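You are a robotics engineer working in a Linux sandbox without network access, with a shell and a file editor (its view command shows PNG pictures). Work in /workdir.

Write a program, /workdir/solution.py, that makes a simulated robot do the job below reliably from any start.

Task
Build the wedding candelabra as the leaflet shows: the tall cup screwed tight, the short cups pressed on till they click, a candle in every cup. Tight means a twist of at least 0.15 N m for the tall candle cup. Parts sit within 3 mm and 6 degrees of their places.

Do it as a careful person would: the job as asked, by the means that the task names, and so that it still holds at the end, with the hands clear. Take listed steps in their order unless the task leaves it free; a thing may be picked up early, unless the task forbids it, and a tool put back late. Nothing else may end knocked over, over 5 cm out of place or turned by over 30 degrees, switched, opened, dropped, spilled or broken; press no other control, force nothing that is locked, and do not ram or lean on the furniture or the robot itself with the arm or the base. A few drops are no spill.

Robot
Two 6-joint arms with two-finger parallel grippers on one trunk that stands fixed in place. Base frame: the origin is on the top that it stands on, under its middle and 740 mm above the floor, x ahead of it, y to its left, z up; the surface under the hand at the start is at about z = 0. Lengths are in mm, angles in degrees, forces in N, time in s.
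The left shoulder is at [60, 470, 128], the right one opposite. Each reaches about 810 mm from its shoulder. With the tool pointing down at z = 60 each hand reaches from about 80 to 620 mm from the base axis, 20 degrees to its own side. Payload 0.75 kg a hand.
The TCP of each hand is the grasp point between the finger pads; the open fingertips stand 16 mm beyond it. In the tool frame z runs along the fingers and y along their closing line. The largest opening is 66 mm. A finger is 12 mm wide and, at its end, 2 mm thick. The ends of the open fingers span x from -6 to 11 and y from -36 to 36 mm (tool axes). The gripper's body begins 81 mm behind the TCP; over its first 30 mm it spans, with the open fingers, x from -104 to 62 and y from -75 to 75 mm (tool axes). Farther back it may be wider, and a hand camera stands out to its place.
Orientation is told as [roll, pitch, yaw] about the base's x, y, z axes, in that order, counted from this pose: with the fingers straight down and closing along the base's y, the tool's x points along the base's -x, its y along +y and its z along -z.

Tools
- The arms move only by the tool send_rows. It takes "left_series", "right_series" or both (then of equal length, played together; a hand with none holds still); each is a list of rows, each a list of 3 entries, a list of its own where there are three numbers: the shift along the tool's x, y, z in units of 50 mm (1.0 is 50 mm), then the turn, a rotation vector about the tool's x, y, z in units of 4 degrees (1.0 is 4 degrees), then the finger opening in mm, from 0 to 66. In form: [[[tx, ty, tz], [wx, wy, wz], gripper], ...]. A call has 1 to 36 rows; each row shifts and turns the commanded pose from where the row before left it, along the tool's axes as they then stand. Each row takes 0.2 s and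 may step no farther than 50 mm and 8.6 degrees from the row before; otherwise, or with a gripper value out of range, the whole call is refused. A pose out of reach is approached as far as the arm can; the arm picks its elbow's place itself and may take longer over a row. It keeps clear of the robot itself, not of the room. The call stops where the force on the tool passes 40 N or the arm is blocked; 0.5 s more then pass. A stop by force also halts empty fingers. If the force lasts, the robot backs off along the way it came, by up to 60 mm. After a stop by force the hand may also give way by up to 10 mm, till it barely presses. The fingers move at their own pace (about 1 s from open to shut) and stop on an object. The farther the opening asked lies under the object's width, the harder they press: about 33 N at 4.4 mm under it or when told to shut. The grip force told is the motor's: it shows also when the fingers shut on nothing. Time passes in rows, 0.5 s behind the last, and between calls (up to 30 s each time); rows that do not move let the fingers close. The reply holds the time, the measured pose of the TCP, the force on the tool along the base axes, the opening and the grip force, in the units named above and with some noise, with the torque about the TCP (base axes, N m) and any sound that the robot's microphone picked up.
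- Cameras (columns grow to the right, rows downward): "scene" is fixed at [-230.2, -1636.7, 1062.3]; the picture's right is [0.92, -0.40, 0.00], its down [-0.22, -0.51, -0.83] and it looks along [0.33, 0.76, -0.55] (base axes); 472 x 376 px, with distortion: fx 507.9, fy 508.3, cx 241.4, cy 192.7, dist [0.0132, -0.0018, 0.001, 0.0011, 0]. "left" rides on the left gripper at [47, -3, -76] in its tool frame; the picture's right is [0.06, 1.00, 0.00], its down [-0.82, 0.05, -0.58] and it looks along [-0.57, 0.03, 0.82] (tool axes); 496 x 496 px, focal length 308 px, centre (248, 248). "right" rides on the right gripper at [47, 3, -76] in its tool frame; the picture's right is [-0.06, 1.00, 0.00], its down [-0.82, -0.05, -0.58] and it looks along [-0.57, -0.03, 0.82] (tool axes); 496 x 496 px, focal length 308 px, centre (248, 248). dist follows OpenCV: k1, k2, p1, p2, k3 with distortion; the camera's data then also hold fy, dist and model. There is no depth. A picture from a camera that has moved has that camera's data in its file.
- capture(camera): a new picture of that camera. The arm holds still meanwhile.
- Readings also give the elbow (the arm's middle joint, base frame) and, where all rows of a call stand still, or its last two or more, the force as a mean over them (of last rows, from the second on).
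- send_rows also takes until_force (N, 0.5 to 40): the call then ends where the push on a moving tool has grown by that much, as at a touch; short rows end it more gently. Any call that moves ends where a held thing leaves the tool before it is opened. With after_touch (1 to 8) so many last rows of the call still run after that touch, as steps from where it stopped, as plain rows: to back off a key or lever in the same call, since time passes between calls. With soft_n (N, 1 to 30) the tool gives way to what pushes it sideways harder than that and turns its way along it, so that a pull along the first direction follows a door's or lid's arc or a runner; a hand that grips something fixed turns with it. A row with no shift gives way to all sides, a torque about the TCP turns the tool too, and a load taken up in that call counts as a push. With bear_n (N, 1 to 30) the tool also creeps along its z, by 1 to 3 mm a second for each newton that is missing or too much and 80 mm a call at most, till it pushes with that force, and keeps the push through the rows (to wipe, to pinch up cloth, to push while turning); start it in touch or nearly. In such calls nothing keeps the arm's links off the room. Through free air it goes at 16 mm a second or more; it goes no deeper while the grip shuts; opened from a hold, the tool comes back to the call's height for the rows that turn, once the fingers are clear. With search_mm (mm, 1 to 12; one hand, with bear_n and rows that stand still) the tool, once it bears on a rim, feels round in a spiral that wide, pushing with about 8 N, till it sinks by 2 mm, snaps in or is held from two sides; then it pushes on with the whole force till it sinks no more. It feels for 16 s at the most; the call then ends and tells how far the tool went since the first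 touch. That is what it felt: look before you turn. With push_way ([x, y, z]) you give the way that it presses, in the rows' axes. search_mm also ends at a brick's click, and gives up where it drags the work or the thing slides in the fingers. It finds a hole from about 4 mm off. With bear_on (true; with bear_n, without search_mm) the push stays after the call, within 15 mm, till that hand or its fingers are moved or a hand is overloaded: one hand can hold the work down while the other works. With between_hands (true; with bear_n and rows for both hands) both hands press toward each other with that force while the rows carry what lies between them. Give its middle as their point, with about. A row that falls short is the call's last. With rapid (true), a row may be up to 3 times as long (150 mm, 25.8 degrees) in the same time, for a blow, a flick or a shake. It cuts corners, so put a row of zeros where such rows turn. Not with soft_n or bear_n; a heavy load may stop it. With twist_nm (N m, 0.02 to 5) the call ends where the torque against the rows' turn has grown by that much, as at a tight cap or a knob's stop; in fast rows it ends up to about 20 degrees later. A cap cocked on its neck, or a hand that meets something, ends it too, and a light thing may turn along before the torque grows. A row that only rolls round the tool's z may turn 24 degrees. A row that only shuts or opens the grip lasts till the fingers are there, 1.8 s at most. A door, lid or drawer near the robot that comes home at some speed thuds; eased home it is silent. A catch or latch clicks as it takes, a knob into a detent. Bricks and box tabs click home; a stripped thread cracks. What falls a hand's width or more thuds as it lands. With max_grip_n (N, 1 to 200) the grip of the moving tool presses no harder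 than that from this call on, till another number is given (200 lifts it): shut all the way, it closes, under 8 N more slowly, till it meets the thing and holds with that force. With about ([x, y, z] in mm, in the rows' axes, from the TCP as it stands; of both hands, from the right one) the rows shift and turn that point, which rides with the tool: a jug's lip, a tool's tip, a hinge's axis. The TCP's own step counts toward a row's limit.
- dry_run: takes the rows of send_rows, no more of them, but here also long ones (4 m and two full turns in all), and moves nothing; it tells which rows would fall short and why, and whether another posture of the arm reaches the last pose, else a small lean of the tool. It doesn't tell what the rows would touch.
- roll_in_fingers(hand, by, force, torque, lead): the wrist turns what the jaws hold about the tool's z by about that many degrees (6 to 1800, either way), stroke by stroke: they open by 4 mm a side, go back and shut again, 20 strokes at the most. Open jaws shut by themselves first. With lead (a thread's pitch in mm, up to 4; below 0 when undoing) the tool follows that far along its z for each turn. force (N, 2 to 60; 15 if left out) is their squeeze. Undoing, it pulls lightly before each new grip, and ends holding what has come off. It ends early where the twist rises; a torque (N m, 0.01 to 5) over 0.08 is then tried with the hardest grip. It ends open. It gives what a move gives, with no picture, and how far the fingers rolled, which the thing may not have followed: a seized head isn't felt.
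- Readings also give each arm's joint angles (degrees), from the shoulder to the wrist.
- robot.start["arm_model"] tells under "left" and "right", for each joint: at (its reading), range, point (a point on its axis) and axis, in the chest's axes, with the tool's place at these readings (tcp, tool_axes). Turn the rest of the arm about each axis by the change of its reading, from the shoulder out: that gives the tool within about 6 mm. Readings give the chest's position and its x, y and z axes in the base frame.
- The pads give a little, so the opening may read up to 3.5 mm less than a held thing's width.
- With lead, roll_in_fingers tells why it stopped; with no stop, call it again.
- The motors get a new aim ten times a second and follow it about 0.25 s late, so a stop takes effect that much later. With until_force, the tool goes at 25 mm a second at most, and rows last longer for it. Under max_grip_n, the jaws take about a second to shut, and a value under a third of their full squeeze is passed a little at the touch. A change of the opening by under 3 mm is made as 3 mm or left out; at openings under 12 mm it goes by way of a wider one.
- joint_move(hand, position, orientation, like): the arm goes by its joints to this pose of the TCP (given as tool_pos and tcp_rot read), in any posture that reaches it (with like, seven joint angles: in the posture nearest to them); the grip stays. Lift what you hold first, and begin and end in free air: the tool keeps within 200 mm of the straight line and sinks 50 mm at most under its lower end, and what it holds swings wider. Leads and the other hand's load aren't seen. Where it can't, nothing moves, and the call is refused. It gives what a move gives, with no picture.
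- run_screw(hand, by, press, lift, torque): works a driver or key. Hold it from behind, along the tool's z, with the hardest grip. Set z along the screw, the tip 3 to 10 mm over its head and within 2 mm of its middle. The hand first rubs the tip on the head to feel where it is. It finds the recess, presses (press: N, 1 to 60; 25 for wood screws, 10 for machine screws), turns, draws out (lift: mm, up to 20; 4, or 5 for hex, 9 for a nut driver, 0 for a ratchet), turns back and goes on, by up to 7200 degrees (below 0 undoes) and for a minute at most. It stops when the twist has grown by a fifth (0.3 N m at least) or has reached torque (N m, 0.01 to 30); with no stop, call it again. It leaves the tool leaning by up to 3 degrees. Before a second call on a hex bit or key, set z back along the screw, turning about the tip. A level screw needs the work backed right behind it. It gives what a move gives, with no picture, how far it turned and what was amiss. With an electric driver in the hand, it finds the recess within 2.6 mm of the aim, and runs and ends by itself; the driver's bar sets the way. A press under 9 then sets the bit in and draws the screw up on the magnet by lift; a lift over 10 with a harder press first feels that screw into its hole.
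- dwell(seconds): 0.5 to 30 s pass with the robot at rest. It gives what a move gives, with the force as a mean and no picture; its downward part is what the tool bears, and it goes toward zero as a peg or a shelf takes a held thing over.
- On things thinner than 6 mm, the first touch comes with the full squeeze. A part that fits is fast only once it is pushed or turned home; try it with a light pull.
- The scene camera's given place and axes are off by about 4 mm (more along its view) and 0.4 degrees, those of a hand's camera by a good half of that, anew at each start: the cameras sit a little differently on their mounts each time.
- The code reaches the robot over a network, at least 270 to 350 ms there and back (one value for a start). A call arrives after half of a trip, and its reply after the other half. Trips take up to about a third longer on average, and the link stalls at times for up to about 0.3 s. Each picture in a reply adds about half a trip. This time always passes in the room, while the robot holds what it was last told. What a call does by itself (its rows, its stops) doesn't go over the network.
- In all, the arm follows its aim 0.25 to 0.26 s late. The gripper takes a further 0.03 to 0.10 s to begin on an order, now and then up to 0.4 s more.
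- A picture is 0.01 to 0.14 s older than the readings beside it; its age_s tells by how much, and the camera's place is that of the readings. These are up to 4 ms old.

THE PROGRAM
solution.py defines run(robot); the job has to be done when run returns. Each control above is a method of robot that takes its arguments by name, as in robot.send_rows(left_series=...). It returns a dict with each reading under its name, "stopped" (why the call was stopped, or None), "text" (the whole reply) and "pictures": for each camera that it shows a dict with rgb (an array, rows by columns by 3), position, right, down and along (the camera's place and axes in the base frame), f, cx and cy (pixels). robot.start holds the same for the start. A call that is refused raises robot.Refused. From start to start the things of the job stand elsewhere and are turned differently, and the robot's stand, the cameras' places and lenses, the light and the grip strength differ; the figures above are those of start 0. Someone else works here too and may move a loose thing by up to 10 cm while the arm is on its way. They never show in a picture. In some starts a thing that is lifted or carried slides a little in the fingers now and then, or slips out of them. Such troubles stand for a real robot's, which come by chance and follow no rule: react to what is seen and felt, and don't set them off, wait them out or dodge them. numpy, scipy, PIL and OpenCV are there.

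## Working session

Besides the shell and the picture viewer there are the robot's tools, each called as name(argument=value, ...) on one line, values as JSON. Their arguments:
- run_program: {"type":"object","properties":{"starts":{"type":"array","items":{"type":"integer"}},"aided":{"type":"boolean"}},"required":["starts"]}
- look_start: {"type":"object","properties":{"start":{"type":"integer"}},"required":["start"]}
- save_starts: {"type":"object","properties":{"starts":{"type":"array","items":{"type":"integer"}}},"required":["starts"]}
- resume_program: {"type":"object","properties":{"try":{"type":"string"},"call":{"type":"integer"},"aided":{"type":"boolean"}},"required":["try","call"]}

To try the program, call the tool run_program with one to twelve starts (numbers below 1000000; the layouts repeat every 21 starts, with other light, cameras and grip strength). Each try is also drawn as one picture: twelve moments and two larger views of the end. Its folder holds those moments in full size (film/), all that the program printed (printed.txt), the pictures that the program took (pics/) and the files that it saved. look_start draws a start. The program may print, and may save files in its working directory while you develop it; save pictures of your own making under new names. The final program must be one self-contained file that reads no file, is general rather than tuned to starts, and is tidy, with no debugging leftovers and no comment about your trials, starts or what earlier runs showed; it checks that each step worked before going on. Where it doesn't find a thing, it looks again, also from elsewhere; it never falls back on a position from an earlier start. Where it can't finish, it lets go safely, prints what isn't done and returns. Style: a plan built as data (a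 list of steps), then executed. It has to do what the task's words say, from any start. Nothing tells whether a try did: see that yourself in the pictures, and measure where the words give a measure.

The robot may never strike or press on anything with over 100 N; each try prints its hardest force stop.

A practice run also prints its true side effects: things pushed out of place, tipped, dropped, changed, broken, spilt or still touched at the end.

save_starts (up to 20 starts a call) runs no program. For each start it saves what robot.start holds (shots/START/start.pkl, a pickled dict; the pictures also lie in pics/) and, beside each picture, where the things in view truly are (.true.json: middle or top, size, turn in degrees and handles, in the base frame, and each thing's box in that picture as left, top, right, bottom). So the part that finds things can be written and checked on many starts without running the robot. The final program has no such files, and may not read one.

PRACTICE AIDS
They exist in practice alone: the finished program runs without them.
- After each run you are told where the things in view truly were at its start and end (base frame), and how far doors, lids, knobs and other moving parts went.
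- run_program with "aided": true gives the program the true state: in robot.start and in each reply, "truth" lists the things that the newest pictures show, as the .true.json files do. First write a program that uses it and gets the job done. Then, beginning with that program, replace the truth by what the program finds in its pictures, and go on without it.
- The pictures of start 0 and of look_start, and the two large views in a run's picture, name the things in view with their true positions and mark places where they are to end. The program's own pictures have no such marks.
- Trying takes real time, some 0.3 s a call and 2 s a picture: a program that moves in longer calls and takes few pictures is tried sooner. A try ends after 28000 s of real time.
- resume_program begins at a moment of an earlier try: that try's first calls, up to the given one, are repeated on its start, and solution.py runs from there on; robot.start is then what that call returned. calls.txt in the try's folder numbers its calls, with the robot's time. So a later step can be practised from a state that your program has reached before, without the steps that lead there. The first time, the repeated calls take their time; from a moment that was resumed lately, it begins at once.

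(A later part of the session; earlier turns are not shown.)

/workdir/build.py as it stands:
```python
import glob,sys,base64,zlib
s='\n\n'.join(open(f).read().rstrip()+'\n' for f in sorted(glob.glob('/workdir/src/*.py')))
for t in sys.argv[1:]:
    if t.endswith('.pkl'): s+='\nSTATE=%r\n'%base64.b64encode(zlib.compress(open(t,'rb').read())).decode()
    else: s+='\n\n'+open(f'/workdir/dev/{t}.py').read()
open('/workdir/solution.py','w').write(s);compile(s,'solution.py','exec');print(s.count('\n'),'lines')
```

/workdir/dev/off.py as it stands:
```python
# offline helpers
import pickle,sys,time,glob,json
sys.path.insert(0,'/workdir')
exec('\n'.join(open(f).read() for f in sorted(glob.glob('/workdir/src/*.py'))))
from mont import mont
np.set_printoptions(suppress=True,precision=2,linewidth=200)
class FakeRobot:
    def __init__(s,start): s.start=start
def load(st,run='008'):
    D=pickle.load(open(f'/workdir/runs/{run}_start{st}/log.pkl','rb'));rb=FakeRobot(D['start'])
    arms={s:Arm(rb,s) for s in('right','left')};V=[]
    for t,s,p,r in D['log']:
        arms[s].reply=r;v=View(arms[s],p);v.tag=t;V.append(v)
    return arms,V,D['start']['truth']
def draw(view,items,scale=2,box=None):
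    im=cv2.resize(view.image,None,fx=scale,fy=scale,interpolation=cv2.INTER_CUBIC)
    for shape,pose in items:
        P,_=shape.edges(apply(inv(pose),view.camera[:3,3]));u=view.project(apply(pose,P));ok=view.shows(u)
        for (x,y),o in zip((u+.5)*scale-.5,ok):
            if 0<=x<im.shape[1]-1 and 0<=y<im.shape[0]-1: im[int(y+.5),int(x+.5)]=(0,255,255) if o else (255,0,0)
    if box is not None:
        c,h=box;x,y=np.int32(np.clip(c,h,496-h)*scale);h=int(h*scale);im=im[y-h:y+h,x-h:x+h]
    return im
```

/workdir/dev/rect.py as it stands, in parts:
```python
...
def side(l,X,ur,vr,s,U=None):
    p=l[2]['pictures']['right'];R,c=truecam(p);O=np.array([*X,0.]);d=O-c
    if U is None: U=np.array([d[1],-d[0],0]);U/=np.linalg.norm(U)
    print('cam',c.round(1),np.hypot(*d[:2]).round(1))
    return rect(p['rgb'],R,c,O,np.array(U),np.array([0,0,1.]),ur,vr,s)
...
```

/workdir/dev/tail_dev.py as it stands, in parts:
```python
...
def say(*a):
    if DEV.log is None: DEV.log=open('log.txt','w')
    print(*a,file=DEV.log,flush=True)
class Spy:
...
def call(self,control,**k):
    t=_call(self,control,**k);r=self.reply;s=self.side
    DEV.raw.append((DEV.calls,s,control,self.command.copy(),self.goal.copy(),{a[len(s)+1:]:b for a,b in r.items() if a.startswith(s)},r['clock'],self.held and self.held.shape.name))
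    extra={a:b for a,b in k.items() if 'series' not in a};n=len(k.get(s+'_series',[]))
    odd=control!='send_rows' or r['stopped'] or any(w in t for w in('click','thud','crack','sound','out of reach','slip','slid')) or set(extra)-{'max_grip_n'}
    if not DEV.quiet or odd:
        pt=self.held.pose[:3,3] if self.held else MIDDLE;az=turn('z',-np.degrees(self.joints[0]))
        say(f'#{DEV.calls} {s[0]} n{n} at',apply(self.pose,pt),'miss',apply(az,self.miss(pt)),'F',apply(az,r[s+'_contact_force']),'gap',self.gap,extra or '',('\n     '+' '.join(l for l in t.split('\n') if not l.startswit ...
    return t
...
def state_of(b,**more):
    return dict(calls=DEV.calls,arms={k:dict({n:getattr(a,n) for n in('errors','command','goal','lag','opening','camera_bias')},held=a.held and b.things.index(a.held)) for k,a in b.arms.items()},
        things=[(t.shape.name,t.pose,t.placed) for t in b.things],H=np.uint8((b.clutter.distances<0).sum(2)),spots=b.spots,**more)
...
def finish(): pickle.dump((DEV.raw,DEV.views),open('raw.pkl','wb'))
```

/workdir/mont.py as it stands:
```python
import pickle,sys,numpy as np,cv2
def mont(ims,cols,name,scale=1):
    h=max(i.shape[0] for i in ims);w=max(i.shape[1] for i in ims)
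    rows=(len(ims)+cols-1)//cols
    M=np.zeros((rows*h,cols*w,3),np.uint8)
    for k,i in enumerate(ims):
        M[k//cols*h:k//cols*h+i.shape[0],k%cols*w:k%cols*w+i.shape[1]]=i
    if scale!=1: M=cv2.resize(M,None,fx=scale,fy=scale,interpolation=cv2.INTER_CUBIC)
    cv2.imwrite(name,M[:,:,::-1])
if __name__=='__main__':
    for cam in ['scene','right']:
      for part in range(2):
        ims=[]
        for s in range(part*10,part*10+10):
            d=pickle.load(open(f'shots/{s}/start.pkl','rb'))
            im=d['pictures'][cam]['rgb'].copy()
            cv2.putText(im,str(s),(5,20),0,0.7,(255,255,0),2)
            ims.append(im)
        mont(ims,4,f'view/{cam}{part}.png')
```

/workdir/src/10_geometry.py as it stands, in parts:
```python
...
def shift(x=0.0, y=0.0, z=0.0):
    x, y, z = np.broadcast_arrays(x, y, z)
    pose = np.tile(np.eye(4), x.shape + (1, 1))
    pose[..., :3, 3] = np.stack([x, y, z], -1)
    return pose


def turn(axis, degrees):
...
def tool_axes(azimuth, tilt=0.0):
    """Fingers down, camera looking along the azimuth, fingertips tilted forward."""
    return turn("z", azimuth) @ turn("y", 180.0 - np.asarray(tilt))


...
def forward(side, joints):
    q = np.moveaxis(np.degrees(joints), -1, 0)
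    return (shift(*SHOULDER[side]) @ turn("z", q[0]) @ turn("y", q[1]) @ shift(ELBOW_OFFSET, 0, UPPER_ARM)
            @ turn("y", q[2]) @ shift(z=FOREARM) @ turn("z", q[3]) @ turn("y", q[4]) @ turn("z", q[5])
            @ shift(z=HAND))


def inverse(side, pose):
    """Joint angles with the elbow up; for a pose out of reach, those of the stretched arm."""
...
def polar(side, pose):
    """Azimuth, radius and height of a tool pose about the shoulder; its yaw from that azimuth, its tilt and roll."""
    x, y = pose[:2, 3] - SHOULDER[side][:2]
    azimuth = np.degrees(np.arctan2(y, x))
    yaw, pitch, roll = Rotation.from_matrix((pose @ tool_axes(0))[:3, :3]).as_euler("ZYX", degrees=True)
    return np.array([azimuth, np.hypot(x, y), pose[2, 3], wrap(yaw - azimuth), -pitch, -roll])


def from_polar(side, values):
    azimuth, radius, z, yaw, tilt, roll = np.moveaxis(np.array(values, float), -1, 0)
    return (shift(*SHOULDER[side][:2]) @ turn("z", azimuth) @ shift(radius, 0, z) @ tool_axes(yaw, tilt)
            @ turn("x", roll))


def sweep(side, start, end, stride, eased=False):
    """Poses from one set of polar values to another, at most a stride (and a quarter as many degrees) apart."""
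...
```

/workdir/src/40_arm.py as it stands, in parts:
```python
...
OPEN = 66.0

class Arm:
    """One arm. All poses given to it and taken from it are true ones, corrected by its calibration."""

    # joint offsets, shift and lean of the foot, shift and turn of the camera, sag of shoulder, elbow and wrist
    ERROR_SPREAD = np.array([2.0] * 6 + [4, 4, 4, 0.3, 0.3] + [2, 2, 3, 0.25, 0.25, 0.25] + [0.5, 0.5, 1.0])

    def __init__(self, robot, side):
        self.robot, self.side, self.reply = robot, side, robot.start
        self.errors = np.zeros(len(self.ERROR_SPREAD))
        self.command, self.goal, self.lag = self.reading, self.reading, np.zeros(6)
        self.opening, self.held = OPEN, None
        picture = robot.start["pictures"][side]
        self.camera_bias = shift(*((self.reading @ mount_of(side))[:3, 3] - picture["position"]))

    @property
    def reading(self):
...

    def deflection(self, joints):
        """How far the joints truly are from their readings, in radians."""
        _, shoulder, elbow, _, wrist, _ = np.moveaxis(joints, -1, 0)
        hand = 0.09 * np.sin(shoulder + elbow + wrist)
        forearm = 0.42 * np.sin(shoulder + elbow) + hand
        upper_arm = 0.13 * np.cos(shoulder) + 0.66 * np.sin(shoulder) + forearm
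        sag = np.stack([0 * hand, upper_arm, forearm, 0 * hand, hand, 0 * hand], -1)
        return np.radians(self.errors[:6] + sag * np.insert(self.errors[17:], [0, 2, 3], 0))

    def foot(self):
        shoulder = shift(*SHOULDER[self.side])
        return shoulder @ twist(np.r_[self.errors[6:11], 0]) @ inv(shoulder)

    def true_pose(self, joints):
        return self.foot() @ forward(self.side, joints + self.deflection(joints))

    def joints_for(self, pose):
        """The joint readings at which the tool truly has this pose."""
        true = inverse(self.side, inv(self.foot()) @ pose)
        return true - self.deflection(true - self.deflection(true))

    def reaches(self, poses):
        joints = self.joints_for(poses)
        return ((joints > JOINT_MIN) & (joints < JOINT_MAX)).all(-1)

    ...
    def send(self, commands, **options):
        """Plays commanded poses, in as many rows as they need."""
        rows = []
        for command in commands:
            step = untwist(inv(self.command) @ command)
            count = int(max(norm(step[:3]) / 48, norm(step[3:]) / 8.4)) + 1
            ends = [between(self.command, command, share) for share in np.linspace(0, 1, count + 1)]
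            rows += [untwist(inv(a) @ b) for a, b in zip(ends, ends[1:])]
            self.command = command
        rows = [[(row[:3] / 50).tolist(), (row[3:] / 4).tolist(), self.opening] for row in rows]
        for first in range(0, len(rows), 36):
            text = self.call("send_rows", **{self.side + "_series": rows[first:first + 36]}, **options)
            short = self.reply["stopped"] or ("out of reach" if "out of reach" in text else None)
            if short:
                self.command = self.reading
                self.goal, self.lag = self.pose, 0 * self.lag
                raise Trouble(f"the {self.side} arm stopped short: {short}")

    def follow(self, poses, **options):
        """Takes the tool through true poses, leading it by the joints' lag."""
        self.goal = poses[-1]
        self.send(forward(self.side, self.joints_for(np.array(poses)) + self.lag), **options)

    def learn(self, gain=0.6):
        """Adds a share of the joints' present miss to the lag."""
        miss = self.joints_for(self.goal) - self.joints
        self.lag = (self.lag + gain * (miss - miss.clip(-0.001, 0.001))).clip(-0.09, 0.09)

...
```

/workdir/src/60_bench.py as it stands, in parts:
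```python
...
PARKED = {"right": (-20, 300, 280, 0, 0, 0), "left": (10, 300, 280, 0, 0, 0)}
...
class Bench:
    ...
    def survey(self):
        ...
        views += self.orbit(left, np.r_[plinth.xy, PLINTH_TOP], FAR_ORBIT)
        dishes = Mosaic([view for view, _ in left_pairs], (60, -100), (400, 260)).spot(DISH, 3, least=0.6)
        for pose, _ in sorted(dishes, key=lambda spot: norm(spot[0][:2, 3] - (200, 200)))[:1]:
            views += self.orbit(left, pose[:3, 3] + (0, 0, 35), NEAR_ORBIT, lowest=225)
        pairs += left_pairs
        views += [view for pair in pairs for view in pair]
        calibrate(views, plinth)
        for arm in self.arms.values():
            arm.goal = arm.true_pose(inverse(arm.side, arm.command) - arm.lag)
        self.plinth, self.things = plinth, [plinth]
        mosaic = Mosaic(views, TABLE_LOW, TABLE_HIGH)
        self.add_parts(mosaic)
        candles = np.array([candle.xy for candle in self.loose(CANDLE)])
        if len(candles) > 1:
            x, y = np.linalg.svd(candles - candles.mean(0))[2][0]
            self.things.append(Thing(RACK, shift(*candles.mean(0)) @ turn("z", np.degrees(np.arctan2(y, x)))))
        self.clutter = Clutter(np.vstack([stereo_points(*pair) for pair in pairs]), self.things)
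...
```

run_program(starts=[0,1], aided=true)

```text
start 0: the program ran to its end; ended at 291 s after 186 calls; force stops 0; side effects: none; picture: runs/010_start0/film.png
truly, at the start (base frame, mm): marble plinth middle [360.0, -330.0, 58.0], turned -90.0 degrees; rose ring middle [455.0, -515.0, 19.0], turned -90.0 degrees; candelabra column middle [386.0, -714.0, 28.0], turned -175.0 degrees; candelabra crosspiece middle [266.0, -525.0, 18.0], turned -42.0 degrees; drip dish middle [326.0, -215.0, 7.0], turned -122.0 degrees; drip dish middle [236.0, -39.0, 7.0], turned 98.0 degrees; drip dish middle [335.0, -96.0, 7.0], turned -129.0 degrees; drip dish middle [187.0, -331.0, 7.0], turned 112.0 degrees; dinner candle middle [445.0, -205.0, 63.0], turned -90.0 degrees; dinner candle middle [445.0, -155.0, 63.0], turned -90.0 degrees; dinner candle middle [445.0, -105.0, 63.0], turned -90.0 degrees; dinner candle middle [445.0, -55.0, 63.0], turned -90.0 degrees; dinner candle middle [445.0, -5.0, 63.0], turned -90.0 degrees; tall candle cup middle [72.0, -632.0, 30.0], turned 158.0 degrees; short candle cup middle [136.0, -176.0, 20.0], turned -161.0 degrees; short candle cup middle [483.0, -268.0, 20.0], turned -6.0 degrees
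truly, at the end (base frame, mm): marble plinth middle [360.0, -330.0, 58.0], turned -90.0 degrees; rose ring middle [451.0, -516.0, 19.0], turned -85.0 degrees; candelabra column middle [386.0, -714.0, 28.0], turned -175.0 degrees; candelabra crosspiece middle [266.0, -525.0, 18.0], turned -42.0 degrees; drip dish middle [326.0, -215.0, 7.0], turned -122.0 degrees; drip dish middle [236.0, -39.0, 7.0], turned 98.0 degrees; drip dish middle [335.0, -96.0, 7.0], turned -129.0 degrees; drip dish middle [187.0, -331.0, 7.0], turned 112.0 degrees; dinner candle middle [445.0, -205.0, 63.0], turned -90.0 degrees; dinner candle middle [445.0, -155.0, 63.0], turned -90.0 degrees; dinner candle middle [445.0, -105.0, 63.0], turned -90.0 degrees; dinner candle middle [445.0, -55.0, 63.0], turned -90.0 degrees; dinner candle middle [445.0, -5.0, 63.0], turned -90.0 degrees; tall candle cup middle [72.0, -632.0, 30.0], turned 158.0 degrees; short candle cup middle [136.0, -176.0, 20.0], turned -161.0 degrees; short candle cup middle [483.0, -268.0, 20.0], turned -6.0 degrees

start 1: the program ran to its end; ended at 327 s after 193 calls; force stops 0; side effects: none; picture: runs/010_start1/film.png
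truly, at the start (base frame, mm): marble plinth middle [368.0, -121.0, 58.0], turned -86.0 degrees; rose ring middle [455.0, -315.0, 19.0], turned -90.0 degrees; candelabra column middle [280.0, -503.0, 28.0], turned 173.0 degrees; candelabra crosspiece middle [264.0, -326.0, 18.0], turned -52.0 degrees; drip dish middle [227.0, 62.0, 7.0], turned -94.0 degrees; drip dish middle [108.0, 58.0, 7.0], turned -57.0 degrees; drip dish middle [579.0, 132.0, 7.0], turned -54.0 degrees; drip dish middle [270.0, 145.0, 7.0], turned 107.0 degrees; dinner candle middle [408.0, 5.0, 63.0], turned -97.0 degrees; dinner candle middle [414.0, 55.0, 63.0], turned -97.0 degrees; dinner candle middle [420.0, 104.0, 63.0], turned -97.0 degrees; dinner candle middle [426.0, 154.0, 63.0], turned -97.0 degrees; dinner candle middle [432.0, 204.0, 63.0], turned -97.0 degrees; tall candle cup middle [488.0, -128.0, 30.0], turned 10.0 degrees; short candle cup middle [327.0, 0.0, 20.0], turned -76.0 degrees; short candle cup middle [260.0, -94.0, 20.0], turned 63.0 degrees
truly, at the end (base frame, mm): marble plinth middle [368.0, -121.0, 58.0], turned -86.0 degrees; rose ring middle [453.0, -316.0, 19.0], turned -90.0 degrees; candelabra column middle [280.0, -503.0, 28.0], turned 173.0 degrees; candelabra crosspiece middle [264.0, -326.0, 18.0], turned -52.0 degrees; drip dish middle [227.0, 62.0, 7.0], turned -94.0 degrees; drip dish middle [108.0, 58.0, 7.0], turned -57.0 degrees; drip dish middle [579.0, 132.0, 7.0], turned -54.0 degrees; drip dish middle [270.0, 145.0, 7.0], turned 107.0 degrees; dinner candle middle [408.0, 5.0, 63.0], turned -97.0 degrees; dinner candle middle [414.0, 55.0, 63.0], turned -97.0 degrees; dinner candle middle [420.0, 104.0, 63.0], turned -97.0 degrees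; dinner candle middle [426.0, 154.0, 63.0], turned -97.0 degrees; dinner candle middle [432.0, 204.0, 63.0], turned -97.0 degrees; tall candle cup middle [488.0, -128.0, 30.0], turned 10.0 degrees; short candle cup middle [327.0, 0.0, 20.0], turned -76.0 degrees; short candle cup middle [260.0, -94.0, 20.0], turned 63.0 degrees
```

```bash
cd /workdir; cut -c1-330 runs/010_start0/log.txt | head -70; grep -A1 -E "probe |stopped with" runs/010_start1/log.txt | grep -E "probe|stopped"; tail -5 runs/010_start0/calls.txt | cut -c1-200
```

```text
survey [1, 1, 1, 1, 4, 4, 5] cpu 32 clock 138.8
== state survey at call 92
#93 l n33 at [359.5 522.4 276.6] miss [ 4.0 -0.3 -3.4] F [ 2.9 -0.5  0.9] gap 66.0  
#94 r n10 at [ 448.9 -513.9  131.1] miss [-0.8  0.8  1.1] F [-5.2  0.9 -1.2] gap 66.0  
#95 look ('rose ring', [455.0, -515.0, 19.0], -90.0, 0) ('crosspiece', [266.0, -525.0, 18.0], -42.0, 0) ('ble plinth', [360.0, -330.0, 58.0], -90.0, 0)
   fit1 rose ring q0.52 d [-0.2 -0.5 -0.0  0.0 -0.0  0.4] at [ 449.5 -515.3   -0.0] lean 0.0 yaw 0.2
#96 r n1 at [ 450.7 -514.6  131.8] miss [1.0 0.3 1.8] F [-1.5  0.2  0.1] gap 0.0 {'max_grip_n': 20} 
#97 r n3 at [ 498.1 -515.5   80.9] miss [-2.8 -0.5  2.9] F [-5.7  0.4 -1.0] gap 0.0  
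#98 r n1 at [ 500.9 -515.5   77.8] miss [-0.0 -0.3  3.8] F [-3.2 -0.4  0.1] gap 0.0  
probe rose
   stopped with the tips at [ 1.6  0.0 36.3] [-2.9, -0.6, 20.7]
#110 r n4 at [ 493.7 -495.6   61.2] miss [ -1.5   0.6 -16.8] F [ 6.6 -0.3  0.1] gap 0.0  
#111 r n1 at [ 494.2 -495.7   59.4] miss [ -1.0   0.5 -14.6] F [7.0 0.4 0.0] gap 0.0  
#112 r n1 at [ 494.2 -495.1   64.5] miss [-1.0  1.1 -9.5] F [ 6.2  0.0 -0.7] gap 0.0  
#113 r n10 at [ 493.0 -495.9   69.4] miss [-2.1  0.3 -4.6] F [ 2.7  0.7 -2.8] gap 0.0  
#114 r n1 at [ 493.3 -496.4   71.5] miss [-1.8 -0.2 -2.5] F [ 3.6 -0.3 -1.2] gap 0.0  
probe gap
   stopped with the tips at [ 1.4 -1.0 48.4] [1.2, 0.3, 2.5]
#122 r n4 at [ 479.4 -513.9   70.7] miss [-0.7  1.4 -7.3] F [ 6.7  0.7 -0.9] gap 0.0  
#123 r n1 at [ 479.4 -514.1   69.0] miss [-0.7  1.1 -5.0] F [ 6.4 -0.4 -0.1] gap 0.0  
#124 r n10 at [ 478.9 -516.4   69.1] miss [-1.0 -1.2 -4.9] F [ 2.7 -0.3 -2.0] gap 0.0  
#125 r n10 at [ 479.6 -515.8   72.6] miss [-0.4 -0.6 -1.4] F [ 1.4 -0.3 -2.0] gap 0.0  
probe inner
   stopped with the tips at [ 3.1  0.7 10.5] [-1.5, -0.1, 9.2]
#146 r n4 at [ 504.7 -491.5   80.4] miss [-3.4 -0.7  2.4] F [-6.2 -0.7 -1.3] gap 0.0  
#147 r n1 at [ 505.9 -491.3   78.6] miss [-2.2 -0.5  4.6] F [-2.6 -0.8  0.8] gap 0.0  
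#148 r n1 at [ 506.9 -491.5   76.1] miss [-1.2 -0.6  2.1] F [-2.2  0.8  1.5] gap 0.0  
probe outer
   stopped with the tips at [ 4.2 -0.6 21.2] [2.1, -0.7, 10.5]
#165 r n4 at [ 482.9 -479.1   61.7] miss [ -2.9  -0.3 -16.3] F [ 6.8  0.2 -1.5] gap 0.0  
#166 r n1 at [ 483.2 -478.6   60.6] miss [ -2.6   0.2 -13.4] F [6.2 0.1 0.0] gap 0.0  
#167 r n1 at [ 483.3 -478.1   63.6] miss [ -2.5   0.8 -10.4] F [ 3.5 -0.0 -2.4] gap 0.0  
#168 r n1 at [ 483.6 -478.8   67.5] miss [-2.2  0.0 -6.5] F [ 1.4 -0.1 -2.7] gap 0.0  
#169 r n1 at [ 483.8 -478.7   72.4] miss [-2.0  0.1 -1.6] F [ 2.8 -0.2 -1.6] gap 0.0  
probe white
   stopped with the tips at [ 3.7 -3.1 35.4] [-0.1, 0.4, 10.9]
#182 r n1 at [ 482.2 -477.2   66.1] miss [ -3.6   1.6 -11.9] F [-0.5 -0.6 -2.6] gap 65.8  
== state probed at call 182
#183 r n1 at [ 483.6 -477.5  104.0] miss [ -2.2   1.3 -14.0] F [-0.7 -0.3 -3.1] gap 65.8  
#184 r n0 at [ 483.3 -477.8  105.1] miss [ -2.5   1.0 -12.9] F [ 3.5 -0.2 -1.2] gap 65.8 {'hand': 'right', 'position': [489.93467296316254, -478.28680451078344, 123.48834847088617], 'orientation': [-3.299249559721792, 0.7392639363543609, 47.61482606876071]} 
     
#185 r n1 at [ 483.2 -477.9  105.2] miss [ -2.6   0.9 -12.8] F [ 2.8 -0.0 -1.4] gap 65.8  
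every row is in reach
probe rose
   stopped with the tips at [ 0.9  0.6 36.0] [-1.0, -0.9, 18.4]
probe gap
   stopped with the tips at [ 0.7  0.7 52.4] [-3.3, -1.0, 1.2]
probe inner
   stopped with the tips at [ 1.6  1.3 42.5] [-1.1, -0.9, 2.2]
probe outer
   stopped with the tips at [ 2.9  1.9 21.5] [-2.1, -0.5, 8.2]
probe white
   stopped with the tips at [ 1.8 -0.6 52.3] [3.7, 0.4, 0.5]
182 287.2 s send_rows
183 288.3 s send_rows
184 289.3 s joint_move
185 290.3 s send_rows
186 290.6 s dry_run
```

```bash
cd /workdir && cat > dev/stiff.py <<'E'
exec(open('/workdir/dev/off.py').read())
def rd(r):
    roll,pitch,yaw=r['tcp_rot'];return shift(*r['tool_pos'])@turn('z',yaw)@turn('y',pitch)@turn('x',roll)@tool_axes(0)
def jac(side,q):
    T=forward(side,q);J=[]
    for e in np.eye(6)*1e-5:
        U=forward(side,q+e);J.append(np.r_[(U[:3,3]-T[:3,3])/1e-5/1000,Rotation.from_matrix(U[:3,:3]@T[:3,:3].T).as_rotvec()/1e-5])
    return np.array(J).T
def table(run,side):
    raw,_=pickle.load(open(f'/workdir/runs/{run}/raw.pkl','rb'));R=[]
    for n,s,c,cmd,goal,r,clock,held in raw:
        if s==side:
            q=inverse(s,rd(r));qc=inverse(s,cmd);tau=jac(s,q).T@np.r_[r['contact_force'],r['moment']]
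            R.append((n,q,qc,tau,r['joint angles'],held))
    return R
if __name__=='__main__':
  for run in sys.argv[1:]:
    for side in('right','left'):
        R=table(run,side);q=np.array([r[1] for r in R]);d=np.degrees(np.array([r[2] for r in R])-q);tau=np.array([r[3] for r in R])
        print(run,side,len(R))
        s1,s2,s3=q[:,1],q[:,1]+q[:,2],q[:,1]+q[:,2]+q[:,4]
        for j in range(6):
            X=np.c_[tau[:,j],np.ones(len(q))] if j in(0,3,5) else np.c_[tau[:,j],np.cos(s1),np.sin(s1),np.sin(s2),np.sin(s3)] if j==1 else np.c_[tau[:,j],np.ones(len(q)),np.sin(s2),np.sin(s3)] if j==2 else np.c_[tau[:,j],np.sin(s3),np.cos(s3)]
            c=np.linalg.lstsq(X,d[:,j],rcond=None)[0];print('  j',j,'deg/Nm, rest',c,'res %.3f'%np.std(d[:,j]-X@c),'d pct',np.percentile(d[:,j],[2,15,50,85,98]),'tau',np.percentile(tau[:,j],[2,15,50,85,98]))
E
OMP_NUM_THREADS=1 python3 dev/stiff.py 010_start0 010_start1
```

```text
010_start0 right 119
  j 0 deg/Nm, rest [-0.01 -0.02] res 0.169 d pct [-0.47 -0.11 -0.02  0.12  0.39] tau [-0.43 -0.26 -0.06  0.19  0.4 ]
  j 1 deg/Nm, rest [-0.35 -1.42 -1.02  0.98  0.26] res 0.705 d pct [-2.17 -1.88 -0.06  0.28  0.62] tau [-5.18 -1.26 -0.32  0.6   1.41]
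  j 2 deg/Nm, rest [-0.21  3.93 -3.71  0.56] res 0.308 d pct [-0.58 -0.07  0.7   1.14  1.25] tau [-3.59 -1.72 -0.76  1.19  2.15]
  j 3 deg/Nm, rest [ 0.12 -0.03] res 0.264 d pct [-0.47 -0.22 -0.11  0.17  0.68] tau [-0.26 -0.13 -0.03  0.09  0.25]
  j 4 deg/Nm, rest [-0.08 -1.42  0.37] res 0.280 d pct [-0.94 -0.64 -0.37  0.02  0.31] tau [-1.23 -0.66 -0.12  0.53  1.3 ]
  j 5 deg/Nm, rest [-1.02  0.12] res 0.234 d pct [-0.39 -0.1   0.15  0.37  0.49] tau [-0.04 -0.02  0.    0.02  0.04]
010_start0 left 19
  j 0 deg/Nm, rest [-0.    0.48] res 0.213 d pct [0.02 0.29 0.53 0.71 0.8 ] tau [-0.57 -0.27 -0.04  0.15  0.19]
  j 1 deg/Nm, rest [ 0.12  6.15  1.77 -6.59  0.45] res 0.516 d pct [-1.48 -1.2  -0.1   0.32  0.54] tau [-1.19 -0.09  0.14  0.52  0.78]
  j 2 deg/Nm, rest [-0.18  4.59 -4.94 -0.16] res 0.299 d pct [-0.94 -0.69 -0.24  0.07  0.29] tau [-1.63 -1.54  0.38  2.01  2.06]
  j 3 deg/Nm, rest [-1.03 -0.83] res 0.340 d pct [-1.46 -1.12 -0.79 -0.53 -0.04] tau [-0.23 -0.17 -0.01  0.14  0.28]
  j 4 deg/Nm, rest [ 0.05  0.08 -0.15] res 0.230 d pct [-0.22 -0.12  0.15  0.35  0.63] tau [-1.04 -0.83  0.33  1.17  1.45]
  j 5 deg/Nm, rest [-3.48  0.34] res 0.325 d pct [-0.26 -0.15  0.37  0.63  0.87] tau [-0.02 -0.01  0.    0.03  0.05]
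010_start1 right 105
  j 0 deg/Nm, rest [0.59 0.  ] res 1.899 d pct [-0.34  0.02  0.12  0.33  1.22] tau [-0.55 -0.25  0.01  0.29  0.52]
  j 1 deg/Nm, rest [-0.31  3.25  0.1  -3.5   3.4 ] res 0.966 d pct [-2.41 -1.65 -0.01  0.7   1.25] tau [-4.67 -0.93 -0.03  0.67  1.27]
  j 2 deg/Nm, rest [-0.16  5.41 -5.45 -0.22] res 0.479 d pct [-0.61 -0.29  0.18  0.82  1.2 ] tau [-2.49 -1.51 -0.26  1.33  1.94]
  j 3 deg/Nm, rest [ 0.26 -0.58] res 0.450 d pct [-1.25 -0.8  -0.61 -0.25  0.42] tau [-0.23 -0.11 -0.01  0.12  0.24]
  j 4 deg/Nm, rest [-0.03 -1.31  0.19] res 0.543 d pct [-0.97 -0.59 -0.1   0.23  0.52] tau [-1.27 -0.8  -0.09  0.88  1.3 ]
  j 5 deg/Nm, rest [1.94 0.37] res 0.804 d pct [-0.25  0.17  0.45  0.59  1.33] tau [-0.05 -0.02  0.    0.02  0.05]
010_start1 left 30
  j 0 deg/Nm, rest [0.33 0.08] res 0.402 d pct [-0.69 -0.33  0.03  0.42  0.94] tau [-0.71 -0.36  0.    0.27  0.54]
  j 1 deg/Nm, rest [ 0.69 -1.22 -0.55  1.13 -0.23] res 0.690 d pct [-1.19 -0.88  0.43  0.84  1.06] tau [-0.76 -0.34  0.2   0.53  0.87]
  j 2 deg/Nm, rest [ -0.21  23.77 -24.07  -0.31] res 0.336 d pct [-1.04 -0.71 -0.26  0.24  1.27] tau [-2.13 -1.72  0.63  2.08  2.35]
  j 3 deg/Nm, rest [ 0.41 -0.09] res 0.445 d pct [-0.98 -0.51 -0.1   0.41  0.79] tau [-0.35 -0.16 -0.01  0.16  0.35]
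  j 4 deg/Nm, rest [ 0.14 -0.1   0.09] res 0.278 d pct [-0.73 -0.37 -0.04  0.29  0.37] tau [-1.46 -1.06  0.47  1.06  1.51]
  j 5 deg/Nm, rest [3.85 0.07] res 0.427 d pct [-0.76 -0.23 -0.01  0.4   1.11] tau [-0.05 -0.02  0.    0.02  0.04]
```

```bash
cd /workdir && head -8 runs/010_start1/log.txt | cut -c1-400; cat > dev/stiff2.py <<'E'
exec(open('/workdir/dev/stiff.py').read().rsplit('\nif __'+'name__',1)[0])
R=table(sys.argv[1],'right');a,b=int(sys.argv[2]),int(sys.argv[3])
print(np.degrees(R[-1][1]),R[-1][4])
for p,r in zip(R,R[1:]):
    if a<=r[0]<=b:
        k=[0,1,2,4];print(r[0],'dcmd',np.degrees(r[2]-p[2])[k],'dq',np.degrees(r[1]-p[1])[k],'lag',np.degrees(r[2]-r[1])[k],'tau',r[3][k].round(1))
E
OMP_NUM_THREADS=1 python3 dev/stiff2.py 010_start0 97 150 | sed 's/  */ /g'
```

```text
survey [1, 1, 1, 1, 4, 4, 5] cpu 33 clock 190.3
== state survey at call 115
#116 l n25 at [356.9 523.0 273.4] miss [ 1.7  0.6 -6.6] F [ 3.6 -0.8  0.5] gap 66.0  
#117 r n19 at [ 456.6 -316.3  132.1] miss [-2.8  0.1  2.1] F [-5.9 -0.9 -1.2] gap 66.0  
#118 look ('rose ring', [455.0, -315.0, 19.0], -90.0, 0) ('candle cup', [488.0, -128.0, 30.0], 10.0, 0) ('crosspiece', [264.0, -326.0, 18.0], -52.0, 0)
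   fit1 rose ring q0.47 d [ 0.5 -0.6 -0.0  0.0  0.0 -0.5] at [ 459.8 -316.0   -0.0] lean 0.0 yaw -0.5
#119 r n1 at [ 458.4 -314.7  131.8] miss [-0.6  1.1  1.8] F [-1.5  0.5  1.3] gap 0.0 {'max_grip_n': 20} 
#120 r n4 at [ 507.0 -312.7   83.0] miss [-3.0  4.9  5.0] F [-5.5  0.2 -0.3] gap 0.0  
[ 0.24 16.69 91.05 -2.83 72.59 -46.43] [0.3, 16.8, 0.0, 91.0, -2.9, 72.6, -46.5]
97 dcmd [ 0.65 12.28 -7.65 -4.67] dq [ 0.54 11.81 -7.17 -4.19] lag [ 0.13 0.34 0.05 -0.96] tau [0.2 0.9 2.2 1.3]
98 dcmd [-0. 0.28 0.38 -0.66] dq [ 0.01 0.39 0.01 -0.9 ] lag [ 0.11 0.23 0.42 -0.72] tau [-0.2 0.3 1.1 0.8]
99 dcmd [ 0.03 0.46 0.67 -1.21] dq [-0.01 0.58 -0.07 -1.02] lag [ 0.16 0.12 1.16 -0.91] tau [ 0.2 -1.1 -0.9 -0.1]
100 dcmd [ 0.04 0.22 0.8 -0.76] dq [ 0.05 0.02 1.28 -1.31] lag [ 0.15 0.32 0.67 -0.36] tau [ 0.2 -0.9 -1. -0.2]
101 dcmd [ 0.01 0.32 0.25 -0.33] dq [ 0. 0.4 0.06 -0.07] lag [ 0.15 0.24 0.87 -0.62] tau [-0. -1. -1. -0.1]
102 dcmd [ 0.01 0.08 0.13 -0.19] dq [ 0.02 0.04 0.12 -0.26] lag [ 0.14 0.27 0.87 -0.56] tau [ 0.2 -0.9 -0.9 -0.2]
103 dcmd [-0. 0.23 0.25 -0.48] dq [ 0.02 0.24 0.38 -0.63] lag [ 0.11 0.26 0.74 -0.41] tau [-0.3 -1.1 -0.8 -0. ]
104 dcmd [-0. 0.24 0.25 -0.48] dq [ 0.01 0.2 0.22 -0.42] lag [ 0.1 0.3 0.77 -0.48] tau [ 0. -1.2 -1.1 -0.1]
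105 dcmd [-0. 0.24 0.24 -0.48] dq [-0. 0.36 0.07 -0.33] lag [ 0.1 0.18 0.94 -0.63] tau [ 0.1 -1. -0.7 -0. ]
106 dcmd [-0. 0.24 0.23 -0.48] dq [ 0. 0.01 0.22 -0.33] lag [ 0.09 0.42 0.95 -0.78] tau [-0.1 -3. -1.8 0.2]
107 dcmd [-0. 0.25 0.23 -0.48] dq [-0. 0.03 0.01 -0.14] lag [ 0.09 0.63 1.17 -1.12] tau [-0.3 -7.4 -4.1 0.5]
108 dcmd [-0. 0.25 0.22 -0.48] dq [ 0.04 -0.17 0.25 -0.48] lag [ 0.05 1.05 1.15 -1.11] tau [-0.4 -8.7 -4.4 0.9]
109 dcmd [ 0.02 -2.61 -2.87 5.49] dq [-0.01 -0.05 -1.79 4.45] lag [ 0.08 -1.51 0.06 -0.07] tau [0.4 1.3 1.5 0.4]
110 dcmd [ 2.4 -1.28 2.03 -0.74] dq [ 2.51 -0.71 1.21 -0.33] lag [-0.03 -2.08 0.88 -0.48] tau [-0.1 -0.3 -2. -1.2]
111 dcmd [-0. 0.29 0.37 -0.66] dq [ 0.02 -0. 0.36 -0.72] lag [-0.05 -1.79 0.9 -0.42] tau [ 0.2 -0.3 -2.1 -1.2]
112 dcmd [-0.05 -1.16 0.03 0.04] dq [-0.03 -0.94 0.43 -0.4 ] lag [-0.08 -2. 0.5 0.02] tau [ 0.1 0.1 -1.6 -1.1]
113 dcmd [-0.03 -0.59 -0.16 0.28] dq [-0.15 -0.68 0.06 0.43] lag [ 0.04 -1.92 0.28 -0.14] tau [ 0.3 1.1 0. -0.5]
114 dcmd [ 0. -0.19 -0.19 0.02] dq [-0. -0.21 -0.1 0.12] lag [ 0.05 -1.89 0.19 -0.25] tau [-0.1 0.5 -0.7 -0.6]
115 dcmd [-0. 0.31 0.32 -0.82] dq [ 0.04 -0.13 0.09 -0.54] lag [ 0.01 -1.45 0.42 -0.53] tau [-0.1 0.4 -0.7 -0.6]
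116 dcmd [-0. 0.4 0.28 -0.65] dq [ 0.05 0.02 -0.01 -0.81] lag [-0.05 -1.08 0.71 -0.37] tau [ 0.1 -0.4 -1.2 -0.5]
117 dcmd [-0. 0.53 0.44 -0.49] dq [-0.01 -0. 0.28 -0.5 ] lag [-0.04 -0.55 0.87 -0.36] tau [ 0.3 -0.8 -1.6 -0.7]
118 dcmd [-0. 0.51 0.25 -0.16] dq [-0.03 -0.01 0.34 -0.37] lag [-0.01 -0.03 0.79 -0.16] tau [ 0.4 -1. -1.4 -0.4]
119 dcmd [-0. 0.24 0.25 -0.49] dq [-0.01 0.09 0.36 -0.41] lag [ 0. 0.12 0.68 -0.24] tau [-0.3 -0.7 -0.7 -0. ]
120 dcmd [-0. 0.24 0.25 -0.49] dq [ 0.03 0.07 0.35 -0.56] lag [-0.03 0.29 0.57 -0.17] tau [ 0.1 -1. -0.9 -0.1]
121 dcmd [ 0.01 -1.67 -1.93 3.61] dq [ 0.02 -0.03 -1.18 3.23] lag [-0.04 -1.35 -0.18 0.21] tau [-0.3 1.5 1.5 0.3]
122 dcmd [-2.69 -2.37 3.67 -1.3 ] dq [-2.56 -1.78 2.69 -0.66] lag [-0.16 -1.94 0.8 -0.43] tau [ 0.4 0.1 -1.8 -1.2]
123 dcmd [-0. 0.3 0.37 -0.67] dq [ 0. -0.05 0.43 -0.69] lag [-0.17 -1.6 0.73 -0.41] tau [-0.1 -0.2 -1.9 -1.1]
124 dcmd [-0.07 -0.39 0. 0. ] dq [-0.32 -0.11 0.13 -0.11] lag [ 0.08 -1.87 0.6 -0.3 ] tau [-0.1 0.6 -0.4 -0.6]
125 dcmd [ 0.05 -0.32 -0.03 0.01] dq [ 0.05 -0.53 0.09 -0.16] lag [ 0.09 -1.66 0.48 -0.13] tau [-0.1 0.7 -0. -0.4]
126 dcmd [ 0.02 0.38 0.37 -0.73] dq [ 0. 0.07 -0.07 -0.31] lag [ 0.11 -1.34 0.92 -0.56] tau [-0. -0.2 -1.4 -0.8]
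127 dcmd [ 0.02 0.36 0.42 -0.65] dq [ 0.04 -0.03 0.4 -0.77] lag [ 0.08 -0.95 0.94 -0.44] tau [ 0.2 -0.5 -1.4 -0.6]
128 dcmd [-0. 0.53 0.34 -0.5 ] dq [ 0. 0.03 0.29 -0.62] lag [ 0.08 -0.45 0.98 -0.32] tau [-0.4 -0.8 -1.2 -0.4]
129 dcmd [-0. 0.49 0.14 -0.15] dq [ 0.03 0.03 0.16 -0.09] lag [ 0.05 0. 0.97 -0.37] tau [-0.3 -0.6 -0.5 -0.1]
130 dcmd [-0. 0.25 0.25 -0.5 ] dq [ 0.03 0.31 0.08 -0.18] lag [ 0.02 -0.06 1.14 -0.69] tau [ 0.1 -0.8 -0.5 0.1]
131 dcmd [-0. 0.25 0.24 -0.5 ] dq [ 0.03 0.26 0.25 -0.51] lag [-0.01 -0.07 1.14 -0.68] tau [-0.1 -0.9 -1. -0.1]
132 dcmd [-0. 0.26 0.24 -0.49] dq [ 0.01 0.22 0.32 -0.53] lag [-0.02 -0.03 1.06 -0.64] tau [ 0.2 -1. -0.7 0.1]
133 dcmd [-0. 0.26 0.23 -0.49] dq [-0.03 0.41 0.13 -0.54] lag [ 0.01 -0.18 1.16 -0.6 ] tau [-0.2 -1.2 -1.1 -0.1]
134 dcmd [-0. 0.26 0.23 -0.49] dq [ 0.02 0.12 0.2 -0.32] lag [-0.02 -0.03 1.19 -0.78] tau [ 0.1 -1.2 -1.3 -0.3]
135 dcmd [-0. 0.27 0.22 -0.49] dq [-0. 0.26 0.32 -0.58] lag [-0.02 -0.02 1.09 -0.69] tau [-0.2 -0.8 -0.7 -0.1]
136 dcmd [-0. 0.27 0.22 -0.49] dq [ 0.01 0.35 0.06 -0.42] lag [-0.03 -0.1 1.24 -0.76] tau [-0.1 -1. -0.8 -0. ]
137 dcmd [-0. 0.28 0.21 -0.49] dq [ 0.02 0.15 0.43 -0.68] lag [-0.04 0.02 1.01 -0.56] tau [-0.1 -0.8 -0.9 -0.1]
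138 dcmd [-0. 0.28 0.2 -0.49] dq [-0.02 0.45 0.06 -0.41] lag [-0.03 -0.15 1.15 -0.64] tau [ 0.3 -1.3 -1. -0.1]
139 dcmd [-0. 0.28 0.2 -0.48] dq [ 0.03 0.11 0.55 -0.96] lag [-0.06 0.03 0.8 -0.16] tau [-0.3 -1.5 -1.2 -0.1]
140 dcmd [-0. 0.29 0.19 -0.48] dq [-0.04 0.34 0.04 -0.37] lag [-0.03 -0.02 0.95 -0.27] tau [-0.1 -0.9 -0.6 -0. ]
141 dcmd [-0. 0.29 0.19 -0.48] dq [ 0.01 0.23 0.02 -0.05] lag [-0.04 0.04 1.12 -0.7 ] tau [-0.2 -1.3 -1.1 -0.1]
142 dcmd [-0. 0.3 0.18 -0.48] dq [ 0.03 0.33 0.26 -0.59] lag [-0.06 0.01 1.03 -0.59] tau [-0.7 -0.6 -0.5 -0. ]
143 dcmd [-0. 0.3 0.18 -0.48] dq [ 0. 0.26 0.1 -0.37] lag [-0.07 0.05 1.11 -0.7 ] tau [ 0.1 -1.9 -0.6 0.4]
144 dcmd [-0. 0.3 0.17 -0.48] dq [-0.01 0.04 0.07 -0.41] lag [-0.06 0.31 1.2 -0.77] tau [-0.1 -3.7 -1.8 0.3]
145 dcmd [ 0.04 -5.39 -4.57 9.99] dq [ 0.03 -2.93 -3.09 8.73] lag [-0.06 -2.14 -0.28 0.49] tau [-0.2 1.6 1.2 0. ]
146 dcmd [ 3.47 4.61 -7.21 2.6 ] dq [ 3.27 2.41 -7.52 3.33] lag [ 0.14 0.06 0.03 -0.24] tau [-0.4 0.7 2.1 1.1]
147 dcmd [-0. 0.27 0.38 -0.65] dq [ 0.03 0.33 -0.16 -0.18] lag [ 0.11 0. 0.57 -0.72] tau [-0.4 -0.1 0.7 0.7]
148 dcmd [ 0.01 0.44 -0.16 -0.16] dq [-0.01 0.35 -0.04 -0.3 ] lag [ 0.14 0.09 0.46 -0.58] tau [ 0.3 -0.4 0.4 0.6]
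149 dcmd [ 0.02 0.58 0.33 -0.81] dq [ 0.03 0.72 0.03 -0.98] lag [ 0.12 -0.05 0.75 -0.41] tau [-0.1 -0.7 -0.1 0.4]
150 dcmd [-0. 0.22 0.33 -0.43] dq [ 0.09 0.28 -0.01 -0.31] lag [ 0.03 -0.11 1.09 -0.53] tau [-0. -0.9 -0.6 0. ]
```

```bash
cd /workdir && python3 - <<'E'
s=open('src/40_arm.py').read()
a=s.index('    def deflection(self')
b=s.index('    def foot(self')
s=s[:a]+'''    def deflection(self, joints):
        """How far the joints truly are from their readings, in radians."""
        return np.radians(self.errors[:6] + weight_on(joints) * np.insert(self.errors[17:], [0, 2, 3], 0))

'''+s[b:]
s=s.replace('''class Arm:
''','''def weight_on(joints):
    """The torque that the arm's weight puts on each joint, in a measure of its own."""
    _, shoulder, elbow, _, wrist, _ = np.moveaxis(joints, -1, 0)
    hand = 0.09 * np.sin(shoulder + elbow + wrist)
    forearm = 0.42 * np.sin(shoulder + elbow) + hand
    upper_arm = 0.13 * np.cos(shoulder) + 0.66 * np.sin(shoulder) + forearm
    return np.stack([0 * hand, upper_arm, forearm, 0 * hand, hand, 0 * hand], -1)


class Arm:
''')
a=s.index('    def follow(self')
b=s.index('    def learn(self')
s=s[:a]+'''    def anchor(self):
        """Makes the commanded pose known again, and such that the arm stays where it is."""
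        self.goal, self.aim, self.heading, self.lag = self.pose, self.joints, np.zeros(6), np.zeros(6)
        self.command = forward(self.side, self.aim + self.sag * weight_on(self.aim))
        angles = Rotation.from_matrix((self.command @ tool_axes(0))[:3, :3]).as_euler("xyz", degrees=True)
        self.call("joint_move", hand=self.side, position=self.command[:3, 3].tolist(), orientation=angles.tolist(),
                  like=self.reply[self.side + "_joint angles"])

    def follow(self, poses, **options):
        """Takes the tool through true poses, leading each joint by its sag and, the way it turns, by its friction."""
        commands = []
        for aim in self.joints_for(np.array(poses)):
            turning = abs(aim - self.aim) > 0.0015
            self.heading = np.where(turning, np.sign(aim - self.aim), self.heading)
            self.aim = np.where(turning, aim, self.aim)
            commands.append(aim + self.sag * weight_on(aim) + self.friction * self.heading + self.lag)
        self.goal = poses[-1]
        self.send(forward(self.side, np.array(commands)), **options)

'''+s[b:]
s=s.replace('''                self.command = self.reading
                self.goal, self.lag = self.pose, 0 * self.lag
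''','''                self.anchor()
''')
s=s.replace('''        self.command, self.goal, self.lag = self.reading, self.reading, np.zeros(6)
        self.opening, self.held = OPEN, None
''','''        self.sag, self.friction = np.radians([0, -0.9, 0, 0, 0, 0]), np.radians([0.15, 0.8, 0.45, 0.2, 0.35, 0.15])
        self.opening, self.held = OPEN, None
''')
s=s.replace('''- picture["position"]))
''','''- picture["position"]))
        self.anchor()
''')
open('src/40_arm.py','w').write(s)
s=open('src/60_bench.py').read()
s=s.replace("arm.goal = arm.true_pose(inverse(arm.side, arm.command) - arm.lag)","arm.goal = arm.true_pose(arm.aim)")
open('src/60_bench.py','w').write(s)
s=open('dev/tail_dev.py').read()
s=s.replace("self.held and self.held.shape.name))","self.held and self.held.shape.name,self.heading.copy()))")
s=s.replace("('errors','command','goal','lag','opening','camera_bias')","a.__dict__ if n not in('robot','reply','held','side')").replace("for n ina.__dict__","for n in a.__dict__")
open('dev/tail_dev.py','w').write(s)
s=open('dev/stiff.py').read()
s=s.replace("clock,held in raw","clock,held,hd in raw").replace("r['joint angles'],held))","r['joint angles'],held,hd))")
open('dev/stiff.py','w').write(s)
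E
cat > dev/tail_fric.py <<'E'
def run(robot):
    robot=Spy(robot);rng=np.random.default_rng(1)
    try:
      for side in('right','left'):
        a=Arm(robot,side);c=polar(side,a.goal);sg=1 if side=='right' else -1
        for k in range(24):
            n=np.array([sg*rng.uniform(-10,60),rng.uniform(200,440),rng.uniform(220,290),rng.uniform(-30,30),rng.uniform(0,35),0])
            if not a.reaches(from_polar(side,n)): continue
            a.follow(sweep(side,c,n,30,True));c=n
        a.follow(sweep(side,c,np.array(PARKED[side],float),30,True))
    except Exception: say(traceback.format_exc())
    finish()
E
python3 build.py tail_dev tail_fric
cat > dev/fric.py <<'E'
exec(open('/workdir/dev/stiff.py').read().rsplit('\nif __'+'name__',1)[0])
for run in sorted(glob.glob('runs/'+sys.argv[1]+'_*')):
    for side in('right','left'):
        R=table(run[5:],side)[1:];q=np.array([r[1] for r in R]);d=np.degrees(np.array([r[2] for r in R])-q);h=np.array([r[6] for r in R]);g=weight_on(q);o=[]
        for j in range(6):
            k=abs(np.diff(q[:,j],prepend=q[0,j]))>.04
            X=np.c_[h[:,j],g[:,j]][k];c=np.linalg.lstsq(X,d[k,j],rcond=None)[0];o.append('%.2f %s(%.2f)'%(c[0],'g%.2f '%c[1] if j in(1,2,4) else '',np.std(d[k,j]-X@c)))
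        print(run[9:],side[0],' | '.join(o))
E
```

```text
1339 lines
```

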